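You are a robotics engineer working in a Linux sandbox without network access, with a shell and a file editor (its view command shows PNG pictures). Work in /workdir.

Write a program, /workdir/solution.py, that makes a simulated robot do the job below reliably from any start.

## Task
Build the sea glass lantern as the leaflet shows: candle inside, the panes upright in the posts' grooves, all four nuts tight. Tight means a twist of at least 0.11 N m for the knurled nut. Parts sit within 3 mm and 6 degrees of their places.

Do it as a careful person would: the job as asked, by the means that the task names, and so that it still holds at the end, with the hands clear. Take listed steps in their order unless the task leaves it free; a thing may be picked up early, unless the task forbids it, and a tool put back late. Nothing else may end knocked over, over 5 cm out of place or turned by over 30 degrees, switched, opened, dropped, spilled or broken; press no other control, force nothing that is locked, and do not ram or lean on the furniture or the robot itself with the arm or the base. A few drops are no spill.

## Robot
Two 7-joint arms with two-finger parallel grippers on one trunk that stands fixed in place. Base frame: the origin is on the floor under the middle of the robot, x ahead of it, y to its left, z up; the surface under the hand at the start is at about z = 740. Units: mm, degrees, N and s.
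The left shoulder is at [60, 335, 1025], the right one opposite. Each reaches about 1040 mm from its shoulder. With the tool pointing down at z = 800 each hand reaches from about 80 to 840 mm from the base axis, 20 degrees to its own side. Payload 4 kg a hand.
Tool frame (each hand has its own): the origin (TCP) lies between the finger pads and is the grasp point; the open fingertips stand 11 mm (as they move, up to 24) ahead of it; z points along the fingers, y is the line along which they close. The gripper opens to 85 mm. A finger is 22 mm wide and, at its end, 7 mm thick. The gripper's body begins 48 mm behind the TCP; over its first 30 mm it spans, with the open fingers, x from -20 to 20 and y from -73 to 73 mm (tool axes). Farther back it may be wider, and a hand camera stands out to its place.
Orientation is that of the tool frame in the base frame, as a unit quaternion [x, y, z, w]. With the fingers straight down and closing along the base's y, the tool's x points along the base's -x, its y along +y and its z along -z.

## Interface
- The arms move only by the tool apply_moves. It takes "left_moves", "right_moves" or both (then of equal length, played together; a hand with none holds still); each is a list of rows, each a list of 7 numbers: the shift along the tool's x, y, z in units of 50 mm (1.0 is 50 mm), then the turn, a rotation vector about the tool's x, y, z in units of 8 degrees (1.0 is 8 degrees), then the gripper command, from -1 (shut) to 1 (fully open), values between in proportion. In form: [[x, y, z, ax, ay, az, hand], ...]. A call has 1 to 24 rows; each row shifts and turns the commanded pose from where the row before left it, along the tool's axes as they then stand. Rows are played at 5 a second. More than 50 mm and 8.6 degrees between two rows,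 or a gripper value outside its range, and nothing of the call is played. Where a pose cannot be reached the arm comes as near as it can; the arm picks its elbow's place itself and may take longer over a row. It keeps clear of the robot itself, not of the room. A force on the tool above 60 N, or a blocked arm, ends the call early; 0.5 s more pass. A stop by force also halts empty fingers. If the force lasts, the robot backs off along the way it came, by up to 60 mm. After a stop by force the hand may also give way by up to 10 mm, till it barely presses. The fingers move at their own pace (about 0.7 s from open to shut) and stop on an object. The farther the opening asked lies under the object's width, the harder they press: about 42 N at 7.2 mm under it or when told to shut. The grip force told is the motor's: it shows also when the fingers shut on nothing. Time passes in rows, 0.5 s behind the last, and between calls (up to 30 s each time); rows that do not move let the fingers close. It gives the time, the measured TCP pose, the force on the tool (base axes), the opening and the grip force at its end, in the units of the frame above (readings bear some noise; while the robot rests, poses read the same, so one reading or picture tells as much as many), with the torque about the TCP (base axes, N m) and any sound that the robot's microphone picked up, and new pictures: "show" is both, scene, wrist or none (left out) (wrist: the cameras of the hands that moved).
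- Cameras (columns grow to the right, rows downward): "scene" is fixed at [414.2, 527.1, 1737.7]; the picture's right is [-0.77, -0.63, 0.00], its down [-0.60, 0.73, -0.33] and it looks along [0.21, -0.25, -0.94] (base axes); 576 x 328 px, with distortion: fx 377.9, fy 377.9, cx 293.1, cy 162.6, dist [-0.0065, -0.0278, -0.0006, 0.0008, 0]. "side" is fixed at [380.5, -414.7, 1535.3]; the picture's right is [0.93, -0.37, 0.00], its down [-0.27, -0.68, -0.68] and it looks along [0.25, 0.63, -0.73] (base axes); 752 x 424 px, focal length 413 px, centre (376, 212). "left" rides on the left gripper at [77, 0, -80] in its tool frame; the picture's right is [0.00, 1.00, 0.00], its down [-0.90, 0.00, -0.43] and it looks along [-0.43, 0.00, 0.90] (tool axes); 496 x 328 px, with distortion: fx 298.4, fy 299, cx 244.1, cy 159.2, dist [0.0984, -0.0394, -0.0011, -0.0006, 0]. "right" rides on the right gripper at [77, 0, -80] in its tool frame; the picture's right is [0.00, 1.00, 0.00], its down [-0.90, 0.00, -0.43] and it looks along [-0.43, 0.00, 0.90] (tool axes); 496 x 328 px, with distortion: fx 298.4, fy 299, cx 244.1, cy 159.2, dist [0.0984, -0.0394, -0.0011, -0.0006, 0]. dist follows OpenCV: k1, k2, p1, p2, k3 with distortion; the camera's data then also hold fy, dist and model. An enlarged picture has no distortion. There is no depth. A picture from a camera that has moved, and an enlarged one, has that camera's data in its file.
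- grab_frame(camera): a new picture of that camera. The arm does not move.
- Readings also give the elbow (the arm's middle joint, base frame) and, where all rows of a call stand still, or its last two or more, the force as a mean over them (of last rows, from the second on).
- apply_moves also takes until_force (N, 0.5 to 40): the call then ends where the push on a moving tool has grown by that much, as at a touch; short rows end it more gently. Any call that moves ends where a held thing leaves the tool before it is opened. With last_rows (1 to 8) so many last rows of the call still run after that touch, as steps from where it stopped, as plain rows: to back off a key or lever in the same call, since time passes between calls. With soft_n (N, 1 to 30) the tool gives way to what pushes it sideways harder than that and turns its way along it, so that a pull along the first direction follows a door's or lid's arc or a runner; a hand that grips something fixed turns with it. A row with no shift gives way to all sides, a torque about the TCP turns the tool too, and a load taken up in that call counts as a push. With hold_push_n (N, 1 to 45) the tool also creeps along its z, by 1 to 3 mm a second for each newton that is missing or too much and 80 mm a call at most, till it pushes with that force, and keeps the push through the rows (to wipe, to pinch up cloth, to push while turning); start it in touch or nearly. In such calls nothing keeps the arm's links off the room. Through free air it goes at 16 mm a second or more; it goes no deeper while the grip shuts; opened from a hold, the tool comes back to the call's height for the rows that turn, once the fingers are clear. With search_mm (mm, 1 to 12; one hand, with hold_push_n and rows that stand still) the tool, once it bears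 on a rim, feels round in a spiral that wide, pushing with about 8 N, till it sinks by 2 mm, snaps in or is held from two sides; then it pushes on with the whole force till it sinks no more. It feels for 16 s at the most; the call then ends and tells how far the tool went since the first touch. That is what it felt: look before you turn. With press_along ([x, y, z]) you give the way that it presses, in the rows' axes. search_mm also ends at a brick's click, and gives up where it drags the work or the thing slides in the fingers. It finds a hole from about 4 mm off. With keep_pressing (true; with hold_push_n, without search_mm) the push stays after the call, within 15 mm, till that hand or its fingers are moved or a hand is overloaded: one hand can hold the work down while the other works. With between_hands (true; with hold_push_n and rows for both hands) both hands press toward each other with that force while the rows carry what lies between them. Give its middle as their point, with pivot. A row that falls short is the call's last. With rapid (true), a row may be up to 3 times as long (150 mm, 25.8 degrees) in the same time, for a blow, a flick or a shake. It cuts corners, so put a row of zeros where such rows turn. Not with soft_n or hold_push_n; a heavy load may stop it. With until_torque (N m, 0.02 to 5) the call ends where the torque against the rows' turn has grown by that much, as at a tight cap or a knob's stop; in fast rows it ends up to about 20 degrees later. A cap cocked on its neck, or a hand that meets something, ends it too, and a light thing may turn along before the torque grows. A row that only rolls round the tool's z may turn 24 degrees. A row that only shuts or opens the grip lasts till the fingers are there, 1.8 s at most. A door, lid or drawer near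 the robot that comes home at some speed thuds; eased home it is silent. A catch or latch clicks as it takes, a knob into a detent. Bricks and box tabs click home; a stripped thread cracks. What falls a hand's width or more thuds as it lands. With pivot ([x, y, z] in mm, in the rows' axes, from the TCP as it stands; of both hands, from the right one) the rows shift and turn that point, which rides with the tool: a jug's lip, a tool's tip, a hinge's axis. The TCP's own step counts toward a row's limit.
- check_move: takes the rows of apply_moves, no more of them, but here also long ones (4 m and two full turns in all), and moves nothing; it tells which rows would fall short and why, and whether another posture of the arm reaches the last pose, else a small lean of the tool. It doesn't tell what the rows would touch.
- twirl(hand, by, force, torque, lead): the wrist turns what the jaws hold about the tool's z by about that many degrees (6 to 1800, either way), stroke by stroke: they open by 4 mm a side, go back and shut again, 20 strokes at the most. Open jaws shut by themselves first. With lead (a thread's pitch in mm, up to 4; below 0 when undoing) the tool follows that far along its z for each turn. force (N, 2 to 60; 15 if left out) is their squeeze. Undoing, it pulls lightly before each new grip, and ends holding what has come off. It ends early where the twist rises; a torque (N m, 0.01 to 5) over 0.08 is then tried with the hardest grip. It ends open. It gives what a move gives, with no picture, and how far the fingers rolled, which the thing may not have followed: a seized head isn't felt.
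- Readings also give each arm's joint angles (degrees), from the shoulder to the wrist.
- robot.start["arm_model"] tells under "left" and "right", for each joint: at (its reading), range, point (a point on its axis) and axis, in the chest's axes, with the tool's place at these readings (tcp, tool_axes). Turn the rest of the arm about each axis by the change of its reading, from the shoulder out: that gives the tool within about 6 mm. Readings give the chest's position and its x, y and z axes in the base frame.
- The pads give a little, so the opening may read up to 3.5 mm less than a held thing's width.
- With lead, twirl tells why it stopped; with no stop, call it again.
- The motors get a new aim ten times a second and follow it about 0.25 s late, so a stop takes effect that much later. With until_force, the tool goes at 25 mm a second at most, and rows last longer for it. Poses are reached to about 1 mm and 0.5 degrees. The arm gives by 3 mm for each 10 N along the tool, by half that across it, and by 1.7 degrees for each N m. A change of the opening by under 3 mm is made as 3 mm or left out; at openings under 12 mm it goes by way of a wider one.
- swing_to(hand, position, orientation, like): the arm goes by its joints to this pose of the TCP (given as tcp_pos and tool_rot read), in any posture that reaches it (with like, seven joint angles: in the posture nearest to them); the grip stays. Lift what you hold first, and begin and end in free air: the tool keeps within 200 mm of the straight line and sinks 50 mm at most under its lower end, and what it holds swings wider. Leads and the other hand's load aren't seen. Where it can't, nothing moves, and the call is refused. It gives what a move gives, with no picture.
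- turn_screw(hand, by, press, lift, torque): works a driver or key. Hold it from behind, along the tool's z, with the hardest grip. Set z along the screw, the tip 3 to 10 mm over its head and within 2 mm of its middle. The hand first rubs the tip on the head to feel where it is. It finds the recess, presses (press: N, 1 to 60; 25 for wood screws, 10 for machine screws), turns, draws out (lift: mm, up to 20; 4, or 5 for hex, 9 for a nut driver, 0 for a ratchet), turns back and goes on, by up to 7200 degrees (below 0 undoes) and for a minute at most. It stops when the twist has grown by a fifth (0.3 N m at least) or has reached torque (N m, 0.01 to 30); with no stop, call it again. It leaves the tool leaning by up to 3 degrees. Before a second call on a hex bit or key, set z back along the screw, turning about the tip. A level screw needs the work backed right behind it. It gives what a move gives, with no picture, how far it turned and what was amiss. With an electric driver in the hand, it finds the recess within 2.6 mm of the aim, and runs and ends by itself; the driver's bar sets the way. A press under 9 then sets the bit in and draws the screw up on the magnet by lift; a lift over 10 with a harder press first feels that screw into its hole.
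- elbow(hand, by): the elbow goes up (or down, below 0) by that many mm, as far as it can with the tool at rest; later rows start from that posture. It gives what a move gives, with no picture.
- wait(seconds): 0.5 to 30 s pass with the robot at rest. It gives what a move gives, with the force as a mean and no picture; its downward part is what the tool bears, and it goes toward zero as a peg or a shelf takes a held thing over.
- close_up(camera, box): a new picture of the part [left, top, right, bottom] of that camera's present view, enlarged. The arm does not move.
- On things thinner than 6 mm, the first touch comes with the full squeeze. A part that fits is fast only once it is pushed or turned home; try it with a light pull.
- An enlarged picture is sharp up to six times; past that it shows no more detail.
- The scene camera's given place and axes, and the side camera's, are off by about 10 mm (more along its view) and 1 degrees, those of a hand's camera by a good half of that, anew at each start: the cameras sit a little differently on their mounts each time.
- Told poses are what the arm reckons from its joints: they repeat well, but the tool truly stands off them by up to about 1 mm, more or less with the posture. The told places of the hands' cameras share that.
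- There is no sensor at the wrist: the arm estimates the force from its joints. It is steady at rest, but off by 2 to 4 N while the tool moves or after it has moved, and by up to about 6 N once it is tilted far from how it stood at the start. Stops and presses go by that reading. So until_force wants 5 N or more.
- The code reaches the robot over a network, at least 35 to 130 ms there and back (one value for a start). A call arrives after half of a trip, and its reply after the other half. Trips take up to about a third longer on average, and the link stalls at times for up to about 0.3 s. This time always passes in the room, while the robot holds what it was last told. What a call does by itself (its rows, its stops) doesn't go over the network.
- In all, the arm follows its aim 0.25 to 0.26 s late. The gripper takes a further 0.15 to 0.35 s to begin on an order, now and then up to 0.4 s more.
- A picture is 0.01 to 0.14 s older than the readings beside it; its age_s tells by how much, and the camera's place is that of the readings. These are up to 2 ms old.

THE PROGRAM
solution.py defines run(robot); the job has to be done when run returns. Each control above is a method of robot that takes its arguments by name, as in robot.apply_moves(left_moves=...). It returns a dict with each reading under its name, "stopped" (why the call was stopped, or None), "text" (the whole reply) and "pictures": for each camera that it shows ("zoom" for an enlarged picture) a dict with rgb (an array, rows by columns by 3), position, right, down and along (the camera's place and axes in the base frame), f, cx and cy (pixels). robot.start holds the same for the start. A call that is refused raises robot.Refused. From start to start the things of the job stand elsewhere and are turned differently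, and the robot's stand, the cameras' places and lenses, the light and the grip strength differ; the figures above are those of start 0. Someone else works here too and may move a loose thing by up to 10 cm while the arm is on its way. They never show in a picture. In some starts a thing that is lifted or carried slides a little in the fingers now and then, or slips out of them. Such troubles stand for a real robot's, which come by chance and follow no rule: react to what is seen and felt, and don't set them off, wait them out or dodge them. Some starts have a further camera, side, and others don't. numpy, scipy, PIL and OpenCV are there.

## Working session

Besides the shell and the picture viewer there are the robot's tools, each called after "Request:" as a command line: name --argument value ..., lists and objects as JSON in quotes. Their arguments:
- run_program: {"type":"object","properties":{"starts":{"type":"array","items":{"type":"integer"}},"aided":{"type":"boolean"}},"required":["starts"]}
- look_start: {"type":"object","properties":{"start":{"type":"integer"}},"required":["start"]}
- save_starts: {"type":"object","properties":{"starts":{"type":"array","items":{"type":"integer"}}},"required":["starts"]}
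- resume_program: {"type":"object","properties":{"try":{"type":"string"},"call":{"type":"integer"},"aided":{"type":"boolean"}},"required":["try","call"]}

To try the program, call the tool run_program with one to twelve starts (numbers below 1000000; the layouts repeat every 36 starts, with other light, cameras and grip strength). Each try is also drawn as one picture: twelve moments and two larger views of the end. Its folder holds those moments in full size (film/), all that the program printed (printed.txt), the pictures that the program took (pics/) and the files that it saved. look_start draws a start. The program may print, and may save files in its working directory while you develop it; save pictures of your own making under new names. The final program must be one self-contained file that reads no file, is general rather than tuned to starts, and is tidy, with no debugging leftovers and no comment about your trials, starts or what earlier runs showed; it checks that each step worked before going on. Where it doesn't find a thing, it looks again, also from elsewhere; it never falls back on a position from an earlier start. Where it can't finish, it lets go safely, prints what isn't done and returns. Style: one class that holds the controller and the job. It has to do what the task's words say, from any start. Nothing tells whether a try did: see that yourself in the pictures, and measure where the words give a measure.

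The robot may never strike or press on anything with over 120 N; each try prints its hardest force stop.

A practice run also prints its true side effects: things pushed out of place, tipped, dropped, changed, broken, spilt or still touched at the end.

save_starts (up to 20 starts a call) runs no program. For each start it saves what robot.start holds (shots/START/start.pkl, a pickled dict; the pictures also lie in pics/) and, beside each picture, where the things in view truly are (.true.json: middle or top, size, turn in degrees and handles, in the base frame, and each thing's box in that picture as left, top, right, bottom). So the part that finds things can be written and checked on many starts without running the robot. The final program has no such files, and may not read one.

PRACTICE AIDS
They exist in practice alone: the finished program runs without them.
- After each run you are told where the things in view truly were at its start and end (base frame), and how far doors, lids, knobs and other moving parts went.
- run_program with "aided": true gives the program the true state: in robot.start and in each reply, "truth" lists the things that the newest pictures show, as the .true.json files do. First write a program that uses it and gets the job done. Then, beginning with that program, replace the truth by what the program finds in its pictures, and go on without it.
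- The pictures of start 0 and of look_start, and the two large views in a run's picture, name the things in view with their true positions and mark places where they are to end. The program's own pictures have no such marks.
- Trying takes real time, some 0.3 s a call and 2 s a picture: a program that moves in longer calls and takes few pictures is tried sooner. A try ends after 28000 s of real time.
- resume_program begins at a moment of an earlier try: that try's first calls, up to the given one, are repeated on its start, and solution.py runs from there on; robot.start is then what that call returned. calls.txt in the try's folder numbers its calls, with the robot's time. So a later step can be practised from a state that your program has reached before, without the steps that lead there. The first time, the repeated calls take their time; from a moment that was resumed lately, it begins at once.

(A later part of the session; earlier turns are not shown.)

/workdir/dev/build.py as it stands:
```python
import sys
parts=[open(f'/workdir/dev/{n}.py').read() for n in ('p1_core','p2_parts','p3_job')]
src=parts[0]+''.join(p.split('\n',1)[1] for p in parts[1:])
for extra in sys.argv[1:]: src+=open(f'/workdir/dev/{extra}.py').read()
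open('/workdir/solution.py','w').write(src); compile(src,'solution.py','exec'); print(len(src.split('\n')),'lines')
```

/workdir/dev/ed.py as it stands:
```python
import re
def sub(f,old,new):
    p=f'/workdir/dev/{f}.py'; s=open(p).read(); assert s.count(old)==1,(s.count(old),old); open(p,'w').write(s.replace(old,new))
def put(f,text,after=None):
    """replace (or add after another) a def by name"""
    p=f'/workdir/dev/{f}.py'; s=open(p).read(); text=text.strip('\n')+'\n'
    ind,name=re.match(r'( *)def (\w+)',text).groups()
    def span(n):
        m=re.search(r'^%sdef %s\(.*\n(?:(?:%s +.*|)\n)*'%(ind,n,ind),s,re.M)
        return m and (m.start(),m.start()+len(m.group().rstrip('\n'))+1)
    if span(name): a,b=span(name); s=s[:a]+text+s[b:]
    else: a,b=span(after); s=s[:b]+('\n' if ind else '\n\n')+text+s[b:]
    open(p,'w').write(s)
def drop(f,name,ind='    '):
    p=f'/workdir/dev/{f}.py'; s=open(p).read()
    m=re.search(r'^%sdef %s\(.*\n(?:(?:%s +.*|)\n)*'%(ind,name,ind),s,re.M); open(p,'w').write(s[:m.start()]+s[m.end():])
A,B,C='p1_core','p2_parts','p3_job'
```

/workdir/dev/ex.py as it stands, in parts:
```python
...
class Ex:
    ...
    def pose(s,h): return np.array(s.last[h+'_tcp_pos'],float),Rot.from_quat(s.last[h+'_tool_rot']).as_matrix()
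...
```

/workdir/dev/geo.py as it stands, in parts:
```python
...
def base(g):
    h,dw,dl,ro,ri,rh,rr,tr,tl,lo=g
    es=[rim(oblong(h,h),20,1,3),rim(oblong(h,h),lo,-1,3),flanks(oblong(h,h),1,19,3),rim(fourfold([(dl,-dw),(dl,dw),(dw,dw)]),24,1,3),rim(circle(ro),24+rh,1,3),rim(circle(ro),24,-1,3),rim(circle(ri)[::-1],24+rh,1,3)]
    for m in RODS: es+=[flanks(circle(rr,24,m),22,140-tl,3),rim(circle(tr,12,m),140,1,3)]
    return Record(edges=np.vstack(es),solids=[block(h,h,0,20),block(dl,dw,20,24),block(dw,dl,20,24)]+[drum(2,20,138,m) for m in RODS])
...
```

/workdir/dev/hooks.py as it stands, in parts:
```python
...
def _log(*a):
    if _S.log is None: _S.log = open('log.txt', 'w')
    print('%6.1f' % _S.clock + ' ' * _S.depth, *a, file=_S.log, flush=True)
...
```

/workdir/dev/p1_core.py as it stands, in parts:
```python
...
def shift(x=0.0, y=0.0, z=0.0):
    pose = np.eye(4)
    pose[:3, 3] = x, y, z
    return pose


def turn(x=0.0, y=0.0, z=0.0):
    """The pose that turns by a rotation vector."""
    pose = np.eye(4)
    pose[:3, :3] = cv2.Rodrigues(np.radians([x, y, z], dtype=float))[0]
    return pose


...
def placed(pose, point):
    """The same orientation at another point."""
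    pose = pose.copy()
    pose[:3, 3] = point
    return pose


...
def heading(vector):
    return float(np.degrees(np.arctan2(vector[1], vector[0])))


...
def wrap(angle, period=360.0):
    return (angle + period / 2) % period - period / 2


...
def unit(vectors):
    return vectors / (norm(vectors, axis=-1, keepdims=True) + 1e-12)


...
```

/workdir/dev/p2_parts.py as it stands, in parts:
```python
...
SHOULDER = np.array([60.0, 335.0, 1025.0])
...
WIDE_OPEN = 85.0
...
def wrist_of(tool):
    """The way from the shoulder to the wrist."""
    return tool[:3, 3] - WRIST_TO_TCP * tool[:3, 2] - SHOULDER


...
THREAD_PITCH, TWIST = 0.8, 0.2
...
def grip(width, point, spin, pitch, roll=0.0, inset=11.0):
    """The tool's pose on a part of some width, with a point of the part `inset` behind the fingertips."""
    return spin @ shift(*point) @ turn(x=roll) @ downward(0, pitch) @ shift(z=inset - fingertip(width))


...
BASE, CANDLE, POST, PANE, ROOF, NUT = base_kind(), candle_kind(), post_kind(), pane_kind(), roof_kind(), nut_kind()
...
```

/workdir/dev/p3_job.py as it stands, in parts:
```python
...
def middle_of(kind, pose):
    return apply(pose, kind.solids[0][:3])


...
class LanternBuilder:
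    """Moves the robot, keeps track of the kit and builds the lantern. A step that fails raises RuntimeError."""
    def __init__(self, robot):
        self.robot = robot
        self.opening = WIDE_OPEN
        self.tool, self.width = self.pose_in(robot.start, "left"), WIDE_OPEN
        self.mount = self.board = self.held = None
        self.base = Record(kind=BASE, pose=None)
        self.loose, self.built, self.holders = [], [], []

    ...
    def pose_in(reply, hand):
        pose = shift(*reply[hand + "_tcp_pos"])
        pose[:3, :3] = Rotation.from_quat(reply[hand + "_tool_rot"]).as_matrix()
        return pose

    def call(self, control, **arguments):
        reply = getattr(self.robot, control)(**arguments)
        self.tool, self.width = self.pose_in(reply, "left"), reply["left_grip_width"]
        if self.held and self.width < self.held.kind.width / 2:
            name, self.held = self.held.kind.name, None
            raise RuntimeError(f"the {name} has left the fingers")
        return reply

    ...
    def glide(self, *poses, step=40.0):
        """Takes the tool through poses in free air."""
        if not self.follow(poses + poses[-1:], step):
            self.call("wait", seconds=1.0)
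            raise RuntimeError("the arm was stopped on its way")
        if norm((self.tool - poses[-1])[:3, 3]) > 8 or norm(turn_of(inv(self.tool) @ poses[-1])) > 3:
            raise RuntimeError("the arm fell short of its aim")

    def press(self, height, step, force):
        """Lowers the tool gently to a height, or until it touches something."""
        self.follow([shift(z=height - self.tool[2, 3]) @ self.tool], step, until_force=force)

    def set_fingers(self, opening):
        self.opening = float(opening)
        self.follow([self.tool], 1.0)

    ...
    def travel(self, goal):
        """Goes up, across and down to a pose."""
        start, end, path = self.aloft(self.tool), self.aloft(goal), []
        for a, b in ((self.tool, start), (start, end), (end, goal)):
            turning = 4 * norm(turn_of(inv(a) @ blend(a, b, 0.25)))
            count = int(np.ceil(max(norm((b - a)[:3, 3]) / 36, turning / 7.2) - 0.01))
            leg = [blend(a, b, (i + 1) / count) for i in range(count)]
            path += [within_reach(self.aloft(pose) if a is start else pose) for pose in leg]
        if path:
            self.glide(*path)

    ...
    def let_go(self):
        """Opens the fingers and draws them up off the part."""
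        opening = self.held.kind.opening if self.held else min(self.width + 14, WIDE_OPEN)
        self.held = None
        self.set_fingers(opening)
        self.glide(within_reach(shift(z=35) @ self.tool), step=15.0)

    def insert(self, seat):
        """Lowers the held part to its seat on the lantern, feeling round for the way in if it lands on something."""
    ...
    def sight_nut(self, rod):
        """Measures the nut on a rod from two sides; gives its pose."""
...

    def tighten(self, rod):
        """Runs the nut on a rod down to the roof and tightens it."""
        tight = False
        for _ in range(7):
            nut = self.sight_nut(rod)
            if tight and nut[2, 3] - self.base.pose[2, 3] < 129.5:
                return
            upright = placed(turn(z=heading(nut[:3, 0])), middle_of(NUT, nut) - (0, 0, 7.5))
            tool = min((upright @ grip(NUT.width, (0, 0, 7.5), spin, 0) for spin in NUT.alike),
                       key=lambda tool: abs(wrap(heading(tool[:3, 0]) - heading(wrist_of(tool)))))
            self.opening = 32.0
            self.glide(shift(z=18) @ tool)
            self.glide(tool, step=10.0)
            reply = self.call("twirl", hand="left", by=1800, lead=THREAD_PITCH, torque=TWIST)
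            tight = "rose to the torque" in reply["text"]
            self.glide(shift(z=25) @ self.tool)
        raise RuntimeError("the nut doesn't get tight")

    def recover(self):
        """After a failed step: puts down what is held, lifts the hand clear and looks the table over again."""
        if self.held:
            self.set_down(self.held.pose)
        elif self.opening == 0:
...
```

```bash
cd /workdir; n=$(wc -l < runs/014_start36/log.txt); sed -n "14,${n}p" runs/014_start36/log.txt | sed 's/ T \[[^]]*\]//; s/  */ /g;s/until_force/uf/' | cut -c1-330
```

```text
 388.0 > recover rt368
 389.2 .8 apply 1 [ 575.5 -168.8 767.1] F [1.2, 0.1, 0.7] w 14.0 0.0 [46, 75, 9, 26, -9, 79, 4] 
 390.6 .9 apply 4 [ 575.2 -168.9 801.9] F [1.8, 0.0, -0.2] w 14.0 0.0 [46, 73, 9, 24, -8, 83, 4] 
 392.5 .10 apply 6 [ 546. -140.3 974.8] F [1.7, -1.0, 0.7] w 14.0 0.0 [45, 60, 8, 21, -7, 99, 4] 
 392.5 > survey rt371
 394.3 .11 apply 1 [ 546. -140.3 974.5] F [2.0, -1.0, 1.1] w 85.2 0.0 [45, 60, 8, 21, -7, 99, 4] 
 399.2 .12 apply 20 [ 438.8 499.5 1036.8] F [0.8, -0.1, 0.4] w 85.2 0.1 [5, 1, 41, 114, -21, 47, 47] 
 401.6 .14 apply 8 [ 660.7 499.6 1037. ] F [1.8, 1.3, 0.3] w 85.2 0.1 [4, 30, 40, 79, -37, 58, 43] 
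 404.3 .16 apply 9 [ 659.8 219.7 1036.9] F [0.3, 1.2, -0.9] w 85.2 0.0 [42, 30, 48, 83, -25, 51, 8] 
 407.0 .18 apply 10 [ 630.5 -70.1 1036.3] F [-0.2, -0.3, 0.1] w 85.2 0.1 [62, 47, 50, 54, -24, 69, -25] 
 409.1 .20 apply 7 [ 420.9 -69.3 1036.1] F [0.6, 0.4, 0.4] w 85.2 0.0 [98, 31, 61, 88, -11, 57, -41] 
 411.9 .22 apply 10 [ 441.1 219.9 1037.7] F [0.2, 0.4, 1.3] w 85.2 0.1 [105, -13, 70, 118, 35, 50, -53] 
 411.9 = base [596.38 301.3 752. ] y-177.1 t0.0
 411.9 = loose nut None [ 480.83 -103.44 752. ] y9.6 t0.0
 411.9 = loose nut None [483.3 113.74 752. ] y-0.3 t0.0
 411.9 = loose nut None [ 584.51 -223.64 740. ] y13.3 t0.0
 411.9 = loose nut None [411.08 63.97 740. ] y11.2 t0.0
 411.9 > mount_part nut rt404
 411.9 > examine nut rt404
 434.0 .24 apply 13 [ 541.7 -178.6 973.3] F [-0.4, 0.6, 1.0] w 85.2 0.1 [59, 35, 20, 86, -29, 26, 23] 
 434.0 = sight nut v [9] 0.95 [ 585.12 -223.77 740. ] y15.2 t0.0 TRUE [585.0, -223.0] 740.0 120.0 0
 434.0 = plan ('3.8', 'pick', '[ 581.22 -219.9 768.01] y-44.8 t165.0', 'place', '[542.22 249.19 913.01] y-27.1 t165.0', 'lean', np.float64(0.0))
 434.0 > take nut rt418
 440.1 .26 apply 11 [ 581.3 -219.8 827.7] F [0.5, 1.0, 0.3] w 36.4 0.1 [52, 63, 15, 44, -16, 59, 5] 
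 440.1 = sight nut v [10] 0.87 [ 584.55 -223.34 740. ] y14.8 t0.0 TRUE [585.0, -223.0] 740.0 120.0 0
 441.2 .28 apply 2 [ 581.1 -219.3 800.3] F [0.2, 1.2, -0.4] w 36.4 0.1 [52, 65, 15, 45, -16, 56, 5] 
 443.2 .29 apply 7 {'uf': 8} [ 580.5 -219.2 768.1] F [0.5, -1.3, 1.8] w 36.4 0.0 [52, 67, 14, 47, -16, 52, 6] 
 444.4 .30 apply 1 [ 580.7 -219.9 769. ] F [-0.1, -0.2, 2.9] w 22.0 25.6 [52, 67, 14, 47, -16, 53, 6] 
 446.0 .31 apply 5 [ 580.8 -220.1 798.3] F [0.3, 1.1, 0.2] w 22.0 25.6 [52, 65, 15, 46, -15, 56, 6] 
 446.0 > insert nut rt426
 450.6 .33 apply 19 [498.6 231.6 977.7] F [1.3, 0.0, -0.6] w 22.0 25.8 [28, 14, 23, 107, -14, 47, 29] 
 450.6 = gauge nut v [12] 0.80 [503.2 229.47 948.89] y33.1 t0.1 TRUE [503.0, 230.0] 949.0 137.0 0
 450.6 = slid nut [ 0.03 -0.14 -0.2 ] [0. 0.02 0.08] foot [ 0.04 -0.14 -0.2 ]
 450.6 = sight_lantern ? v [13] 0.55 [596.05 301.36 752.01] y-177.0 t0.0 TRUE [596.0, 302.0] 752.0 -177.0 0
 450.6 = sight_lantern ? v [14, 15] 0.81 [595.53 301.3 752.41] y-176.9 t0.0 TRUE [596.0, 302.0] 752.0 -177.0 0
 450.6 = moved [-0.84 -0. 0.41] 0.13 True
 453.0 .38 apply 5 [541.4 249.5 932.7] F [1.8, -0.9, -1.2] w 22.0 25.5 [23, 22, 22, 104, -21, 42, 39] 
 454.0 .39 apply 2 [541.7 248.5 925.8] F [1.3, -0.8, 0.3] w 22.0 25.1 [22, 23, 22, 105, -22, 41, 40] 
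 456.8 .40 apply 10 {'uf': 6} [542.1 248.3 914. ] F [0.5, 0.8, 1.5] w 21.2 26.1 [21, 24, 21, 106, -23, 39, 41] stopped in row 10 (left hand): TOUCH; the commanded pose now lies on the row's line, as far along as the tool got
 458.0 .41 apply 1 [542.1 248.3 914. ] F [0.3, 0.8, 1.4] w 36.4 0.1 [21, 24, 21, 106, -23, 39, 41] 
 459.4 .42 apply 4 [541.6 248.5 949.1] F [0.8, -0.2, 0.6] w 36.4 0.0 [22, 21, 22, 103, -20, 45, 38] 
 459.4 > tighten rt443
 462.2 .43 apply 11 [547.3 246.3 973.8] F [-0.2, -0.2, 1.0] w 50.4 0.1 [33, 31, 38, 84, -20, 72, -23] 
 465.7 .45 apply 14 [545.9 246.5 974.9] F [1.3, 0.8, 0.0] w 50.4 0.2 [22, 29, 19, 83, -9, 70, 49] 
 465.7 = sight_nut nut v [16, 17] 0.92 [546.03 246.29 885.12] y24.1 t0.2 TRUE [546.0, 247.0] 885.0 129.0 0
 468.0 .47 apply 7 [545.4 246.7 923.3] F [1.4, 1.4, 0.4] w 31.6 0.1 [27, 33, 28, 88, -16, 63, 10] 
 469.2 .48 apply 3 [546.4 245.8 905.7] F [0.9, 0.2, -0.3] w 31.6 0.0 [28, 34, 28, 90, -18, 60, 12] 
 533.8 .49 twirl 0 {'torque': 0.2} [545.9 246.4 904.3] F [0.3, -0.4, 0.3] w 34.8 0.1 [-21, 44, -54, 88, 38, 67, 176] fingers rolled: 930.0 | strokes: 6
 535.2 .50 apply 2 [545.8 246.6 929.4] F [0.7, 0.7, -0.3] w 31.6 0.1 [-23, 44, -59, 86, 38, 72, 175] 
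 537.3 .51 apply 19 [544.2 245.9 973.5] F [1.4, 0.5, 1.3] w 49.7 0.0 [-23, 76, -117, 82, 79, 117, 175] left hand out of reach, approached as far as the arm can: row 6 (row 6: joint 6, 7 at its end (1 is at the shoulder); short by 2.0 mm and 4.0 degrees)
 537.3 !! sight_nut the arm fell short of its aim
 537.3 !! tighten the arm fell short of its aim
 537.3 > recover rt579
 538.2 .52 apply 2 [544.5 246.7 974.9] F [1.8, 0.6, 1.7] w 49.7 0.1 [-23, 76, -117, 82, 79, 118, 175] 
 538.2 > survey rt580
 539.6 .53 apply 1 [544.5 246.6 974.9] F [1.7, 0.7, 1.7] w 85.2 0.1 [-23, 76, -117, 82, 79, 118, 175] 
 540.4 .54 apply 18 [543.2 247.1 974.7] F [1.6, 0.3, 1.3] w 85.2 0.1 [-23, 76, -117, 82, 79, 117, 175] left hand out of reach, approached as far as the arm can: row 1 (row 1: joint 6, 7 at its end (1 is at the shoulder); short by 16.0 mm and 7.0 degrees)
 540.4 !! survey the arm fell short of its aim
 540.4 = base [595.53 301.3 752.41] y-176.9 t0.0
 540.4 = loose nut None [ 480.83 -103.44 752. ] y9.6 t0.0
 540.4 = loose nut None [483.3 113.74 752. ] y-0.3 t0.0
 540.4 = loose nut None [411.08 63.97 740. ] y11.2 t0.0
 540.4 !! recover the arm fell short of its aim
```

```bash
cd /workdir; python3 - <<'E'
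import sys; sys.path.insert(0,'dev')
from ed import *
sub(C,'''        self.tool, self.width = self.pose_in(reply, "left"), reply["left_grip_width"]
''','''        self.tool, self.width, self.readings = self.pose_in(reply, "left"), reply["left_grip_width"], reply
''')
sub(C,'''        self.tool, self.width = self.pose_in(robot.start, "left"), WIDE_OPEN
''','''        self.tool, self.width, self.readings = self.pose_in(robot.start, "left"), WIDE_OPEN, robot.start
''')
put(C,'''
    def raise_elbow(self):
        """Brings the elbow back on top if it has drifted aside."""
        sideways = unit(np.cross(wrist_of(self.tool), (0, 0, 1)))
        if abs((self.readings["left_elbow"] - SHOULDER) @ sideways) > 110:
            self.call("elbow", hand="left", by=200)
''',after='unwind')
put(C,'''
    def roll_back(self):
        """Rolls the wrist to the middle of its range."""
        angle = -self.readings["left_joint angles"][6]
        count = int(abs(angle) / 20) + 1
        self.call("apply_moves", left_moves=[[0, 0, 0, 0, 0, angle / count / 8, 2 * self.opening / WIDE_OPEN - 1]] * count)
''',after='raise_elbow')
sub(C,'''        """Goes up, across and down to a pose."""
''','''        """Goes up, across and down to a pose."""
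        self.raise_elbow()
''')
put(C,'''
    def tighten(self, rod):
        """Runs the nut on a rod down to the roof and tightens it."""
        tight = False
        for _ in range(4):
            nut = self.sight_nut(rod)
            if tight and nut[2, 3] - self.base.pose[2, 3] < 129.5:
                return
            upright = placed(turn(z=heading(nut[:3, 0])), middle_of(NUT, nut) - (0, 0, 7.5))
            tool = min((upright @ grip(NUT.width, (0, 0, 7.5), spin, 0, inset=4) for spin in NUT.alike),
                       key=lambda tool: abs(wrap(heading(tool[:3, 0]) - heading(wrist_of(tool)))))
            self.opening = 34.0
            self.glide(shift(z=18) @ tool)
            self.glide(tool, step=10.0)
            for _ in range(4):
                tight = "rose to the torque" in self.call("twirl", hand="left", by=1800, lead=THREAD_PITCH, torque=TWIST)["text"]
                if tight:
                    break
            self.glide(shift(z=50) @ self.tool, step=15.0)
            self.roll_back()
        raise RuntimeError("the nut doesn't get tight")
''')
E
cat > dev/x_torque.py <<'E'

_sn = LanternBuilder.sight_nut
def _sn2(self, rod):
    self.nut = _sn(self, rod); return self.nut
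LanternBuilder.sight_nut = _sn2
_ti = LanternBuilder.tighten
def _ti2(self, rod):
    _ti(self, rod); nut = self.nut
    upright = placed(turn(z=heading(nut[:3, 0])), middle_of(NUT, nut) - (0, 0, 7.5))
    tool = min((upright @ grip(NUT.width, (0, 0, 7.5), spin, 0, inset=4) for spin in NUT.alike), key=lambda tool: abs(wrap(heading(tool[:3, 0]) - heading(wrist_of(tool)))))
    self.opening = 34.0; self.glide(shift(z=18) @ tool); self.glide(tool, step=10.0); self.set_fingers(0); tot = 0
    for d in [0] + [-4] * 3 + [-12] * 4 + [6] * 6 + [3] * 16:
        r = self.call('apply_moves', left_moves=[[0, 0, 0, 0, 0, d / 8, -1]] + [[0] * 6 + [-1]] * 3, show='wrist'); tot += d
        T = [(t['name'][-4:], t['yaw']) for t in r['truth'] if 'roof' in t['name'] or 'base' in t['name'] or ('nut' in t['name'] and t['centre'][2] > 800)]
        _log('Q', tot, r['left_ft_torque'], r['left_contact_force'], r['left_grip_width'], T)
    self.let_go()
    raise SystemError('end')
LanternBuilder.tighten = _ti2
E
python3 dev/build.py hooks x_resume x_torque
```

```text
1261 lines
```

Request:
resume_program --try "013_start36" --call 237 --aided true

```text
start 36: the program ran to its end; ended at 709 s after 93 calls; force stops 0; side effects: none; picture: runs/015_start36/film.png
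truly, at the start (base frame, mm): lantern base middle [594.0, 303.0, 822.0], turned -178.0 degrees; flameless candle middle [746.0, 109.0, 781.0], turned 90.0 degrees; grooved post middle [541.0, 409.0, 802.0], turned -90.0 degrees; grooved post middle [611.0, 409.0, 802.0], turned -90.0 degrees; grooved post middle [681.0, 409.0, 802.0], turned -90.0 degrees; grooved post middle [751.0, 409.0, 802.0], turned -90.0 degrees; blue glass pane middle [681.0, 544.0, 799.0], turned -90.0 degrees; green glass pane middle [611.0, 544.0, 799.0], turned -90.0 degrees; green glass pane middle [751.0, 544.0, 799.0], turned -90.0 degrees; blue glass pane middle [541.0, 544.0, 799.0], turned -90.0 degrees; lantern roof middle [716.0, -11.0, 793.0], turned -90.0 degrees; knurled nut middle [575.0, -169.0, 746.0], turned 119.0 degrees; knurled nut middle [481.0, -103.0, 758.0], turned -63.0 degrees; knurled nut middle [483.0, 115.0, 758.0], turned 81.0 degrees; knurled nut middle [411.0, 64.0, 746.0], turned 52.0 degrees; lantern work board middle [646.0, 244.0, 757.0], turned -90.0 degrees
truly, at the end (base frame, mm): lantern base middle [595.0, 302.0, 822.0], turned -177.0 degrees; grooved post middle [540.0, 351.0, 822.0], turned -177.0 degrees; grooved post middle [645.0, 356.0, 822.0], turned -86.0 degrees; grooved post middle [546.0, 247.0, 822.0], turned -86.0 degrees; blue glass pane middle [593.0, 353.0, 823.0], turned -177.0 degrees; blue glass pane middle [599.0, 249.0, 823.0], turned -178.0 degrees; lantern roof middle [596.0, 302.0, 901.0], turned 3.0 degrees; knurled nut middle [546.0, 247.0, 886.0], turned 89.0 degrees; knurled nut middle [481.0, -103.0, 758.0], turned -63.0 degrees; knurled nut middle [483.0, 115.0, 758.0], turned 81.0 degrees; knurled nut middle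 [411.0, 64.0, 746.0], turned 52.0 degrees; lantern work board middle [646.0, 244.0, 757.0], turned -90.0 degrees; lantern leaflet middle [921.0, 211.0, 873.0], turned -90.0 degrees
Trying again: the fingers missed the nut.
Traceback (most recent call last):
  File "solution.py", line 1232, in run
    try: _run(_Robot(robot))
         ~~~~^^^^^^^^^^^^^^^
  File "solution.py", line 1161, in run
    LanternBuilder(robot).build()
    ~~~~~~~~~~~~~~~~~~~~~~~~~~~^^
  File "solution.py", line 1241, in _resume
    self.assemble()
    ~~~~~~~~~~~~~^^
  File "solution.py", line 1154, in assemble
    self.attempt(self.tighten, self.built[-1].seat[:2, 3])
    ~~~~~~~~~~~~^^^^^^^^^^^^^^^^^^^^^^^^^^^^^^^^^^^^^^^^^^
  File "solution.py", line 1135, in attempt
    return step(*arguments)
  File "solution.py", line 1259, in _ti2
    raise SystemError('end')
SystemError: end

clock 709.0 real 726 pics 19
```

```bash
cd /workdir; grep -E "twirl|elbow|sight_nut|sound|heard|crack" runs/015_start36/log.txt | cut -c1-260; grep " Q " runs/015_start36/log.txt | cut -c8-
```

```text
 410.5   .22 elbow 0  [ 420.7  -69.8 1037.9] F [0.6, 1.0, 0.2] T [-0.34, 0.16, 0.01] w 85.2 0.1 [77, 23, 25, 86, 13, 58, -60] left hand out of reach, approached as far as the arm can: row 1
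 467.3  = sight_nut nut v [16, 17] 0.92 [546.03 246.75 884.86] y-4.1 t0.1 TRUE [546.0, 247.0] 885.0 131.0 0
 533.1  .50 twirl 0 {'torque': 0.2} [546.3 246.7 913.3] F [2.4, -0.3, 0.0] T [-0.07, 0.37, -0.18] w 34.8 0.1 [-20, 43, -54, 87, 36, 69, 176] fingers rolled: 930.0 | strokes: 6
 603.8  .51 twirl 0 {'torque': 0.2} [546.1 246.3 912.6] F [1.8, 1.3, 0.6] T [-0.23, 0.33, -0.02] w 34.8 0.0 [-20, 43, -54, 87, 37, 69, 175] fingers rolled: 900.0 | strokes: 6
 651.6  .52 twirl 0 {'torque': 0.2} [545.8 246.6 912.9] F [1.6, -0.2, -0.4] T [-0.04, 0.15, -0.03] w 34.5 0.1 [1, 33, -14, 88, 9, 60, 38] fingers rolled: 373.0 | strokes: 5 | stopped: the twist at the wrist rose to the torque asked for
 659.9  = sight_nut nut v [18, 19] 0.95 [545.85 246.51 880.03] y-3.5 t0.2 TRUE [546.0, 247.0] 880.0 101.0 0
Q 0 [-0.13, 0.03, -0.07] [0.4, 0.6, -0.1] 22.0 [('base', -177.0), ('roof', 3.0), (' nut', 101.0)]
Q -4 [-0.21, 0.16, -0.1] [1.3, 0.9, 0.8] 22.0 [('base', -177.0), ('roof', 3.0), (' nut', 105.0)]
Q -8 [-0.26, 0.13, -0.13] [1.9, 0.9, -0.2] 22.0 [('base', -177.0), ('roof', 3.0), (' nut', 109.0)]
Q -12 [-0.06, 0.2, -0.14] [2.2, 1.0, -0.9] 22.0 [('base', -177.0), ('roof', 3.0), (' nut', 113.0)]
Q -24 [-0.06, 0.33, -0.08] [1.9, 0.2, 0.0] 22.0 [('base', -177.0), ('roof', 3.0), (' nut', 125.0)]
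Q -36 [0.12, 0.26, -0.02] [1.6, -0.5, 0.0] 22.0 [('base', -177.0), ('roof', 3.0), (' nut', 137.0)]
Q -48 [-0.09, 0.01, 0.03] [0.9, 0.1, 0.2] 22.0 [('base', -177.0), ('roof', 3.0), (' nut', 150.0)]
Q -60 [-0.22, 0.31, 0.2] [3.4, 0.5, -0.5] 22.0 [('base', -177.0), ('roof', 3.0), (' nut', 162.0)]
Q -54 [-0.18, 0.08, -0.06] [1.6, 0.8, 1.3] 21.2 [('base', -177.0), ('roof', 3.0), (' nut', 162.0)]
Q -48 [0.02, 0.22, -0.1] [1.9, -0.9, 0.6] 21.2 [('base', -177.0), ('roof', 3.0), (' nut', 156.0)]
Q -42 [-0.02, -0.03, -0.01] [1.0, 0.4, 0.6] 21.2 [('base', -177.0), ('roof', 3.0), (' nut', 150.0)]
Q -36 [0.02, 0.16, 0.08] [1.2, -0.4, 0.0] 21.2 [('base', -177.0), ('roof', 3.0), (' nut', 144.0)]
Q -30 [0.12, 0.11, 0.01] [0.9, -0.2, 0.0] 21.2 [('base', -177.0), ('roof', 3.0), (' nut', 138.0)]
Q -24 [-0.05, 0.27, 0.01] [1.0, -0.1, 0.9] 21.2 [('base', -177.0), ('roof', 3.0), (' nut', 132.0)]
Q -21 [-0.07, 0.11, 0.07] [0.7, 0.5, 0.4] 21.2 [('base', -177.0), ('roof', 3.0), (' nut', 129.0)]
Q -18 [-0.31, 0.34, 0.09] [2.4, 1.2, -0.9] 21.2 [('base', -177.0), ('roof', 3.0), (' nut', 126.0)]
Q -15 [-0.15, 0.16, -0.07] [1.5, 0.2, 0.1] 21.2 [('base', -177.0), ('roof', 3.0), (' nut', 123.0)]
Q -12 [0.14, 0.1, -0.13] [1.1, -0.4, -1.0] 21.2 [('base', -177.0), ('roof', 3.0), (' nut', 120.0)]
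Q -9 [-0.13, 0.1, -0.07] [0.7, 1.1, -0.8] 21.2 [('base', -177.0), ('roof', 3.0), (' nut', 117.0)]
Q -6 [0.19, 0.21, -0.04] [1.3, -0.6, -1.1] 21.2 [('base', -177.0), ('roof', 3.0), (' nut', 114.0)]
Q -3 [-0.03, 0.09, -0.01] [0.4, 0.4, -0.7] 21.2 [('base', -177.0), ('roof', 3.0), (' nut', 112.0)]
Q 0 [-0.05, 0.08, 0.05] [0.4, 1.4, 1.0] 21.2 [('base', -177.0), ('roof', 3.0), (' nut', 109.0)]
Q 3 [0.01, 0.25, 0.04] [1.5, 0.0, 0.9] 21.2 [('base', -177.0), ('roof', 3.0), (' nut', 106.0)]
Q 6 [-0.23, 0.43, 0.12] [1.2, 3.4, 0.8] 21.2 [('base', -177.0), ('roof', 3.0), (' nut', 105.0)]
Q 9 [-0.01, 0.18, 0.1] [-0.4, 3.1, 1.7] 21.2 [('base', -177.0), ('roof', 3.0), (' nut', 102.0)]
Q 12 [-0.19, 0.21, 0.15] [1.6, 2.4, 1.6] 21.2 [('base', -177.0), ('roof', 3.0), (' nut', 99.0)]
Q 15 [0.0, 0.02, 0.03] [0.0, 1.3, 1.3] 21.6 [('base', -177.0), ('roof', 3.0), (' nut', 96.0)]
Q 18 [0.06, 0.02, 0.11] [-1.0, 3.4, 0.9] 21.6 [('base', -177.0), ('roof', 3.0), (' nut', 94.0)]
Q 21 [-0.27, 0.27, 0.2] [1.9, 1.3, 0.2] 21.6 [('base', -177.0), ('roof', 3.0), (' nut', 91.0)]
Q 24 [-0.14, -0.01, 0.13] [1.3, 0.4, -0.8] 21.6 [('base', -177.0), ('roof', 3.0), (' nut', 89.0)]
```

```bash
cd /workdir; python3 - <<'E'
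s=open('dev/x_torque.py').read()
s=s.replace("[0] + [-4] * 3 + [-12] * 4 + [6] * 6 + [3] * 16","[0] + [8] * 22").replace("    raise SystemError('end')\n","    self.glide(shift(z=20) @ self.tool); self.roll_back()\n    if len(self.built) > 11: raise RuntimeError('end')\n")
s=s.replace("heading(wrist_of(tool)))))","heading(wrist_of(tool)) - 80)))")
s+='''
_at = LanternBuilder.attempt
LanternBuilder.attempt = lambda self, step, *a: step(*a) if step.__name__ == '_ti2' else _at(self, step, *a)
'''
open('dev/x_torque.py','w').write(s)
E
python3 dev/build.py hooks x_torque
```

```text
1257 lines
```

Request:
run_program --starts '[45,47,49,58]' --aided true

```text
start 45: the program ran to its end; ended at 398 s after 209 calls; force stops 0; side effects: none; picture: runs/016_start45/film.png
truly, at the start (base frame, mm): lantern base middle [749.0, 256.0, 822.0], turned 172.0 degrees; flameless candle middle [800.0, 119.0, 781.0], turned 56.0 degrees; grooved post middle [591.0, 359.0, 802.0], turned -90.0 degrees; grooved post middle [661.0, 359.0, 802.0], turned -90.0 degrees; grooved post middle [731.0, 359.0, 802.0], turned -90.0 degrees; grooved post middle [801.0, 359.0, 802.0], turned -90.0 degrees; blue glass pane middle [731.0, 494.0, 799.0], turned -90.0 degrees; green glass pane middle [661.0, 494.0, 799.0], turned -90.0 degrees; green glass pane middle [801.0, 494.0, 799.0], turned -90.0 degrees; blue glass pane middle [591.0, 494.0, 799.0], turned -90.0 degrees; lantern roof middle [766.0, -61.0, 793.0], turned -90.0 degrees; knurled nut middle [561.0, 184.0, 758.0], turned -105.0 degrees; knurled nut middle [551.0, -139.0, 758.0], turned 156.0 degrees; knurled nut middle [486.0, 257.0, 746.0], turned 18.0 degrees; knurled nut middle [491.0, 156.0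, 746.0], turned 123.0 degrees
truly, at the end (base frame, mm): lantern base middle [654.0, 240.0, 822.0], turned 171.0 degrees; flameless candle middle [654.0, 239.0, 805.0], turned 62.0 degrees; grooved post middle [610.0, 298.0, 822.0], turned -99.0 degrees; grooved post middle [713.0, 282.0, 822.0], turned -99.0 degrees; grooved post middle [698.0, 180.0, 822.0], turned -98.0 degrees; grooved post middle [594.0, 195.0, 822.0], turned -99.0 degrees; blue glass pane middle [731.0, 494.0, 799.0], turned -90.0 degrees; green glass pane middle [661.0, 494.0, 799.0], turned -90.0 degrees; green glass pane middle [803.0, 494.0, 799.0], turned -90.0 degrees; blue glass pane middle [591.0, 494.0, 799.0], turned -90.0 degrees; lantern roof middle [766.0, -61.0, 793.0], turned -90.0 degrees; knurled nut middle [600.0, 101.0, 758.0], turned -96.0 degrees; knurled nut middle [551.0, -139.0, 758.0], turned 156.0 degrees; knurled nut middle [486.0, 257.0, 746.0], turned 18.0 degrees; knurled nut middle [491.0, 156.0, 746.0], turned 123.0 degrees; lantern work board middle [696.0, 194.0, 757.0], turned -90.0 degrees
Trying again: something is in the fingers' way at the pane.
Trying again: there is no way to grip the pane.
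Trying again: there is no way to grip the pane.
Not done: there is no way to grip the pane.
clock 398.1 real 665 pics 81

start 47: the program ran to its end; ended at 913 s after 367 calls; force stops 0; side effects: none; picture: runs/016_start47/film.png
truly, at the start (base frame, mm): lantern base middle [649.0, 278.0, 822.0], turned 51.0 degrees; flameless candle middle [746.0, 109.0, 781.0], turned 90.0 degrees; grooved post middle [541.0, 409.0, 802.0], turned -90.0 degrees; grooved post middle [611.0, 409.0, 802.0], turned -90.0 degrees; grooved post middle [681.0, 409.0, 802.0], turned -90.0 degrees; grooved post middle [751.0, 409.0, 802.0], turned -90.0 degrees; blue glass pane middle [681.0, 544.0, 799.0], turned -90.0 degrees; green glass pane middle [611.0, 544.0, 799.0], turned -90.0 degrees; green glass pane middle [751.0, 544.0, 799.0], turned -90.0 degrees; blue glass pane middle [541.0, 544.0, 799.0], turned -90.0 degrees; lantern roof middle [716.0, -11.0, 793.0], turned -90.0 degrees; knurled nut middle [488.0, 263.0, 758.0], turned 91.0 degrees; knurled nut middle [480.0, -116.0, 758.0], turned -174.0 degrees; knurled nut middle [574.0, -21.0, 758.0], turned 110.0 degrees; knurled nut middle [483.0, 182.0, 758.0], turned 133.0 degrees; lantern work board middle [646.0, 244.0, 757.0], turned -90.0 degrees
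truly, at the end (base frame, mm): lantern base middle [647.0, 278.0, 822.0], turned 51.0 degrees; flameless candle middle [646.0, 278.0, 805.0], turned 67.0 degrees; grooved post middle [719.0, 286.0, 822.0], turned -130.0 degrees; grooved post middle [654.0, 205.0, 822.0], turned 140.0 degrees; grooved post middle [638.0, 352.0, 822.0], turned -129.0 degrees; grooved post middle [572.0, 271.0, 822.0], turned -127.0 degrees; blue glass pane middle [686.0, 245.0, 823.0], turned -129.0 degrees; green glass pane middle [614.0, 238.0, 823.0], turned 141.0 degrees; green glass pane middle [678.0, 320.0, 823.0], turned 141.0 degrees; blue glass pane middle [604.0, 311.0, 823.0], turned -129.0 degrees; lantern roof middle [646.0, 279.0, 901.0], turned 51.0 degrees; knurled nut middle [488.0, 263.0, 758.0], turned 91.0 degrees; knurled nut middle [573.0, 271.0, 886.0], turned -159.0 degrees; knurled nut middle [638.0, 352.0, 886.0], turned 112.0 degrees; knurled nut middle [483.0, 182.0, 758.0], turned 133.0 degrees; lantern work board middle [646.0, 244.0, 757.0], turned -90.0 degrees
Not done: end.
clock 912.5 real 1874 pics 108

start 49: the program ran to its end; ended at 985 s after 388 calls; force stops 0; side effects: none; picture: runs/016_start49/film.png
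truly, at the start (base frame, mm): lantern base middle [631.0, 281.0, 822.0], turned 16.0 degrees; flameless candle middle [650.0, 121.0, 781.0], turned -112.0 degrees; grooved post middle [591.0, 409.0, 802.0], turned -90.0 degrees; grooved post middle [661.0, 409.0, 802.0], turned -90.0 degrees; grooved post middle [731.0, 409.0, 802.0], turned -90.0 degrees; grooved post middle [801.0, 409.0, 802.0], turned -90.0 degrees; blue glass pane middle [731.0, 544.0, 799.0], turned -90.0 degrees; green glass pane middle [661.0, 544.0, 799.0], turned -90.0 degrees; green glass pane middle [801.0, 544.0, 799.0], turned -90.0 degrees; blue glass pane middle [591.0, 544.0, 799.0], turned -90.0 degrees; lantern roof middle [766.0, -11.0, 793.0], turned -90.0 degrees; knurled nut middle [534.0, -109.0, 758.0], turned -70.0 degrees; knurled nut middle [412.0, 78.0, 746.0], turned 25.0 degrees; knurled nut middle [450.0, 253.0, 746.0], turned -61.0 degrees; knurled nut middle [532.0, 138.0, 758.0], turned 15.0 degrees
truly, at the end (base frame, mm): lantern base middle [630.0, 283.0, 822.0], turned 16.0 degrees; flameless candle middle [631.0, 283.0, 805.0], turned -96.0 degrees; grooved post middle [694.0, 248.0, 822.0], turned -73.0 degrees; grooved post middle [594.0, 219.0, 822.0], turned -165.0 degrees; grooved post middle [565.0, 319.0, 822.0], turned -72.0 degrees; grooved post middle [666.0, 349.0, 822.0], turned -74.0 degrees; blue glass pane middle [644.0, 232.0, 823.0], turned -164.0 degrees; green glass pane middle [580.0, 270.0, 823.0], turned 106.0 degrees; green glass pane middle [680.0, 298.0, 823.0], turned 106.0 degrees; blue glass pane middle [617.0, 334.0, 823.0], turned -164.0 degrees; lantern roof middle [630.0, 284.0, 901.0], turned 16.0 degrees; knurled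 nut middle [665.0, 348.0, 886.0], turned -128.0 degrees; knurled nut middle [412.0, 78.0, 746.0], turned 25.0 degrees; knurled nut middle [450.0, 253.0, 746.0], turned -61.0 degrees; knurled nut middle [565.0, 319.0, 886.0], turned -60.0 degrees; lantern work board middle [696.0, 244.0, 757.0], turned -90.0 degrees
Trying again: something is in the fingers' way at the pane.
Not done: end.
clock 984.8 real 1908 pics 116

start 58: the program ran to its end; ended at 1562 s after 308 calls; force stops 0; side effects: none; picture: runs/016_start58/film.png
truly, at the start (base frame, mm): lantern base middle [592.0, 249.0, 822.0], turned -170.0 degrees; flameless candle middle [645.0, 118.0, 781.0], turned 102.0 degrees; grooved post middle [541.0, 409.0, 802.0], turned -90.0 degrees; grooved post middle [611.0, 409.0, 802.0], turned -90.0 degrees; grooved post middle [681.0, 409.0, 802.0], turned -90.0 degrees; grooved post middle [751.0, 409.0, 802.0], turned -90.0 degrees; blue glass pane middle [681.0, 544.0, 799.0], turned -90.0 degrees; green glass pane middle [611.0, 544.0, 799.0], turned -90.0 degrees; green glass pane middle [751.0, 544.0, 799.0], turned -90.0 degrees; blue glass pane middle [541.0, 544.0, 799.0], turned -90.0 degrees; lantern roof middle [716.0, -11.0, 793.0], turned -90.0 degrees; knurled nut middle [447.0, 220.0, 746.0], turned -10.0 degrees; knurled nut middle [591.0, -155.0, 746.0], turned 15.0 degrees; knurled nut middle [496.0, -147.0, 746.0], turned 6.0 degrees; knurled nut middle [400.0, 77.0, 746.0], turned 38.0 degrees
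truly, at the end (base frame, mm): lantern base middle [591.0, 249.0, 822.0], turned -170.0 degrees; flameless candle middle [592.0, 247.0, 805.0], turned 51.0 degrees; grooved post middle [531.0, 290.0, 822.0], turned -81.0 degrees; grooved post middle [634.0, 308.0, 822.0], turned -80.0 degrees; grooved post middle [652.0, 205.0, 822.0], turned -79.0 degrees; grooved post middle [548.0, 188.0, 822.0], turned -83.0 degrees; blue glass pane middle [583.0, 299.0, 823.0], turned -171.0 degrees; green glass pane middle [643.0, 256.0, 823.0], turned 99.0 degrees; green glass pane middle [540.0, 239.0, 823.0], turned 100.0 degrees; blue glass pane middle [601.0, 196.0, 823.0], turned -171.0 degrees; lantern roof middle [592.0, 249.0, 901.0], turned 9.0 degrees; knurled nut middle [447.0, 220.0, 746.0], turned -10.0 degrees; knurled nut middle [549.0, 189.0, 886.0], turned -17.0 degrees; knurled nut middle [496.0, -147.0, 746.0], turned 6.0 degrees; knurled nut middle [400.0, 77.0, 746.0], turned 38.0 degrees; lantern work board middle [646.0, 244.0, 757.0], turned -90.0 degrees
Not done: the nut doesn't get tight.
clock 1562.0 real 2846 pics 101
```

```bash
cd /workdir; grep -hE "twirl" runs/016_start58/log.txt | sed 's/ F .* w / w /; s/  */ /g' | cut -c1-200; grep -h sight_nut runs/016_start58/log.txt; python3 - <<'E'
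import re,glob
for f in sorted(glob.glob('runs/016*/log.txt')):
    rows=[]
    for l in open(f):
        if 'heard' in l or 'sound' in l or 'crack' in l: print(l[:20],l[-120:])
        m=re.search(r' Q (\d+) (\[.*?\]) (\[.*?\]) (\S+) (\[.*\])',l)
        if m: rows.append((int(m[1]),eval(m[2])[2],eval(m[5])))
    for i in range(0,len(rows),23):
        R=rows[i:i+23]; print(f[5:16],'T',[r[1] for r in R]); print('   ',R[0][2],R[-1][2]); 
        for k in range(len(R[0][2])):
            s=[int(r[2][k][1]) for r in R if len(r[2])>k]
            if max(s)-min(s)>2: print('   ',R[0][2][k][0],s)
E
```

```text
 464.9 .264 twirl 0 {'torque': 0.2} [549.1 187.6 905.6] w 33.1 0.1 [-13, 46, -53, 84, 37, 69, 169] fingers rolled: 920.0 | strokes: 6
 535.6 .265 twirl 0 {'torque': 0.2} [549.9 187.6 906.1] w 32.4 0.1 [-13, 45, -53, 85, 38, 69, 168] fingers rolled: 900.0 | strokes: 6
 606.1 .266 twirl 0 {'torque': 0.2} [549.3 186.9 907.1] w 32.4 0.0 [-13, 45, -54, 85, 37, 69, 169] fingers rolled: 900.0 | strokes: 6
 677.1 .267 twirl 0 {'torque': 0.2} [549.2 187.6 909.1] w 32.4 0.0 [-14, 46, -54, 84, 37, 70, 170] fingers rolled: 900.0 | strokes: 6
 757.8 .277 twirl 0 {'torque': 0.2} [548.7 188.2 905.4] w 34.7 0.0 [-13, 46, -54, 85, 38, 69, 176] fingers rolled: 930.0 | strokes: 6
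 829.4 .278 twirl 0 {'torque': 0.2} [547.9 187.9 905.6] w 34.7 0.1 [-14, 46, -55, 85, 39, 69, 175] fingers rolled: 900.0 | strokes: 6
 901.0 .279 twirl 0 {'torque': 0.2} [548.7 187.9 908.2] w 34.5 0.0 [-14, 46, -56, 85, 39, 70, 176] fingers rolled: 900.0 | strokes: 6
 972.1 .280 twirl 0 {'torque': 0.2} [549.1 187.6 909.9] w 34.5 0.0 [-15, 47, -57, 84, 39, 71, 176] fingers rolled: 900.0 | strokes: 6
1052.3 .290 twirl 0 {'torque': 0.2} [549.3 187.8 906. ] w 33.1 0.1 [-13, 45, -52, 85, 36, 68, 171] fingers rolled: 930.0 | strokes: 6
1123.9 .291 twirl 0 {'torque': 0.2} [548. 188.4 906.4] w 32.4 0.1 [-13, 45, -54, 85, 38, 69, 170] fingers rolled: 900.0 | strokes: 6
1195.6 .292 twirl 0 {'torque': 0.2} [548.8 188. 907.6] w 32.4 0.0 [-14, 46, -54, 84, 38, 69, 171] fingers rolled: 900.0 | strokes: 6
1266.6 .293 twirl 0 {'torque': 0.2} [548.6 188.3 908. ] w 32.4 0.1 [-14, 46, -54, 84, 37, 70, 171] fingers rolled: 900.0 | strokes: 6
1344.8 .303 twirl 0 {'torque': 0.2} [549.1 186.9 905.2] w 33.1 0.1 [-12, 45, -52, 84, 37, 69, 172] fingers rolled: 910.0 | strokes: 6
1415.5 .304 twirl 0 {'torque': 0.2} [549.5 188. 906.1] w 32.4 0.0 [-13, 46, -54, 84, 38, 69, 172] fingers rolled: 900.0 | strokes: 6
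1486.8 .305 twirl 0 {'torque': 0.2} [548.3 189.2 906.3] w 32.4 0.0 [-14, 45, -55, 86, 38, 68, 172] fingers rolled: 900.0 | strokes: 6
1557.3 .306 twirl 0 {'torque': 0.2} [548.6 189. 909. ] w 32.4 0.0 [-14, 46, -55, 85, 38, 69, 173] fingers rolled: 900.0 | strokes: 6
 398.8  = sight_nut nut v [94, 95] 0.81 [550.08 187.49 877.31] y16.4 t0.0 TRUE [550.0, 187.0] 880.0 61.0 180
 690.4  = sight_nut nut v [96, 97] 0.83 [549.12 187.56 877.14] y18.7 t0.1 TRUE [549.0, 187.0] 880.0 34.0 180
 985.0  = sight_nut nut v [98, 99] 0.82 [549.18 187.64 877.32] y24.6 t0.4 TRUE [549.0, 188.0] 880.0 10.0 180
1279.5  = sight_nut nut v [100, 101] 0.82 [548.77 188.1  877.27] y2.0 t0.3 TRUE [548.0, 188.0] 880.0 -13.0 180
016_start47 T [0.03, 0.0, -0.11, 0.11, 0.12, 0.12, 0.08, 0.14, 0.0, -0.09, -0.04, 0.13, 0.1, 0.02, -0.04, -0.12, 0.03, 0.16, 0.1, 0.07, -0.04, -0.14, 0.1]
    [('base', 51.0), ('roof', 52.0), (' nut', 128.0)] [('base', 51.0), ('roof', 51.0), (' nut', 112.0)]
     nut [128, 128, 128, 128, 121, 115, 114, 114, 114, 114, 114, 114, 113, 113, 113, 113, 113, 113, 112, 112, 112, 112, 112]
016_start47 T [0.14, 0.19, -0.03, 0.06, -0.01, 0.11, 0.12, 0.08, -0.11, -0.11, -0.08, 0.09, 0.12, 0.08, -0.08, -0.06, 0.03, 0.01, 0.13, 0.04, -0.15, -0.17, 0.15]
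    [('base', 51.0), ('roof', 52.0), (' nut', -143.0), (' nut', 112.0)] [('base', 51.0), ('roof', 51.0), (' nut', -159.0), (' nut', 112.0)]
     nut [-143, -143, -143, -144, -151, -156, -157, -157, -157, -157, -157, -158, -158, -158, -158, -158, -158, -159, -159, -159, -159, -159, -159]
016_start49 T [-0.01, 0.13, 0.34, 0.41, 0.16, -0.06, -0.13, 0.11, 0.18, 0.3, 0.28, 0.22, -0.06, -0.3, 0.3, 0.31, 0.28, 0.13, 0.02, -0.11, 0.37, 0.22, 0.12]
    [('base', 17.0), ('roof', 17.0), (' nut', -100.0)] [('base', 16.0), ('roof', 16.0), (' nut', -128.0)]
     nut [-100, -107, -115, -118, -118, -118, -118, -118, -122, -126, -126, -126, -126, -126, -126, -127, -127, -127, -127, -127, -128, -128, -128]
016_start49 T [0.12, 0.11, 0.26, 0.24, 0.24, 0.01, -0.02, -0.15, 0.23, 0.46, 0.07, 0.26, 0.08, -0.04, 0.06, 0.33, 0.23, 0.13, -0.09, -0.16, 0.15, 0.21, 0.11]
    [('base', 16.0), ('roof', 16.0), (' nut', -128.0), (' nut', -29.0)] [('base', 16.0), ('roof', 16.0), (' nut', -128.0), (' nut', -60.0)]
     nut [-29, -37, -45, -51, -51, -51, -51, -51, -52, -57, -58, -58, -58, -58, -58, -58, -59, -59, -59, -59, -59, -60, -60]
```

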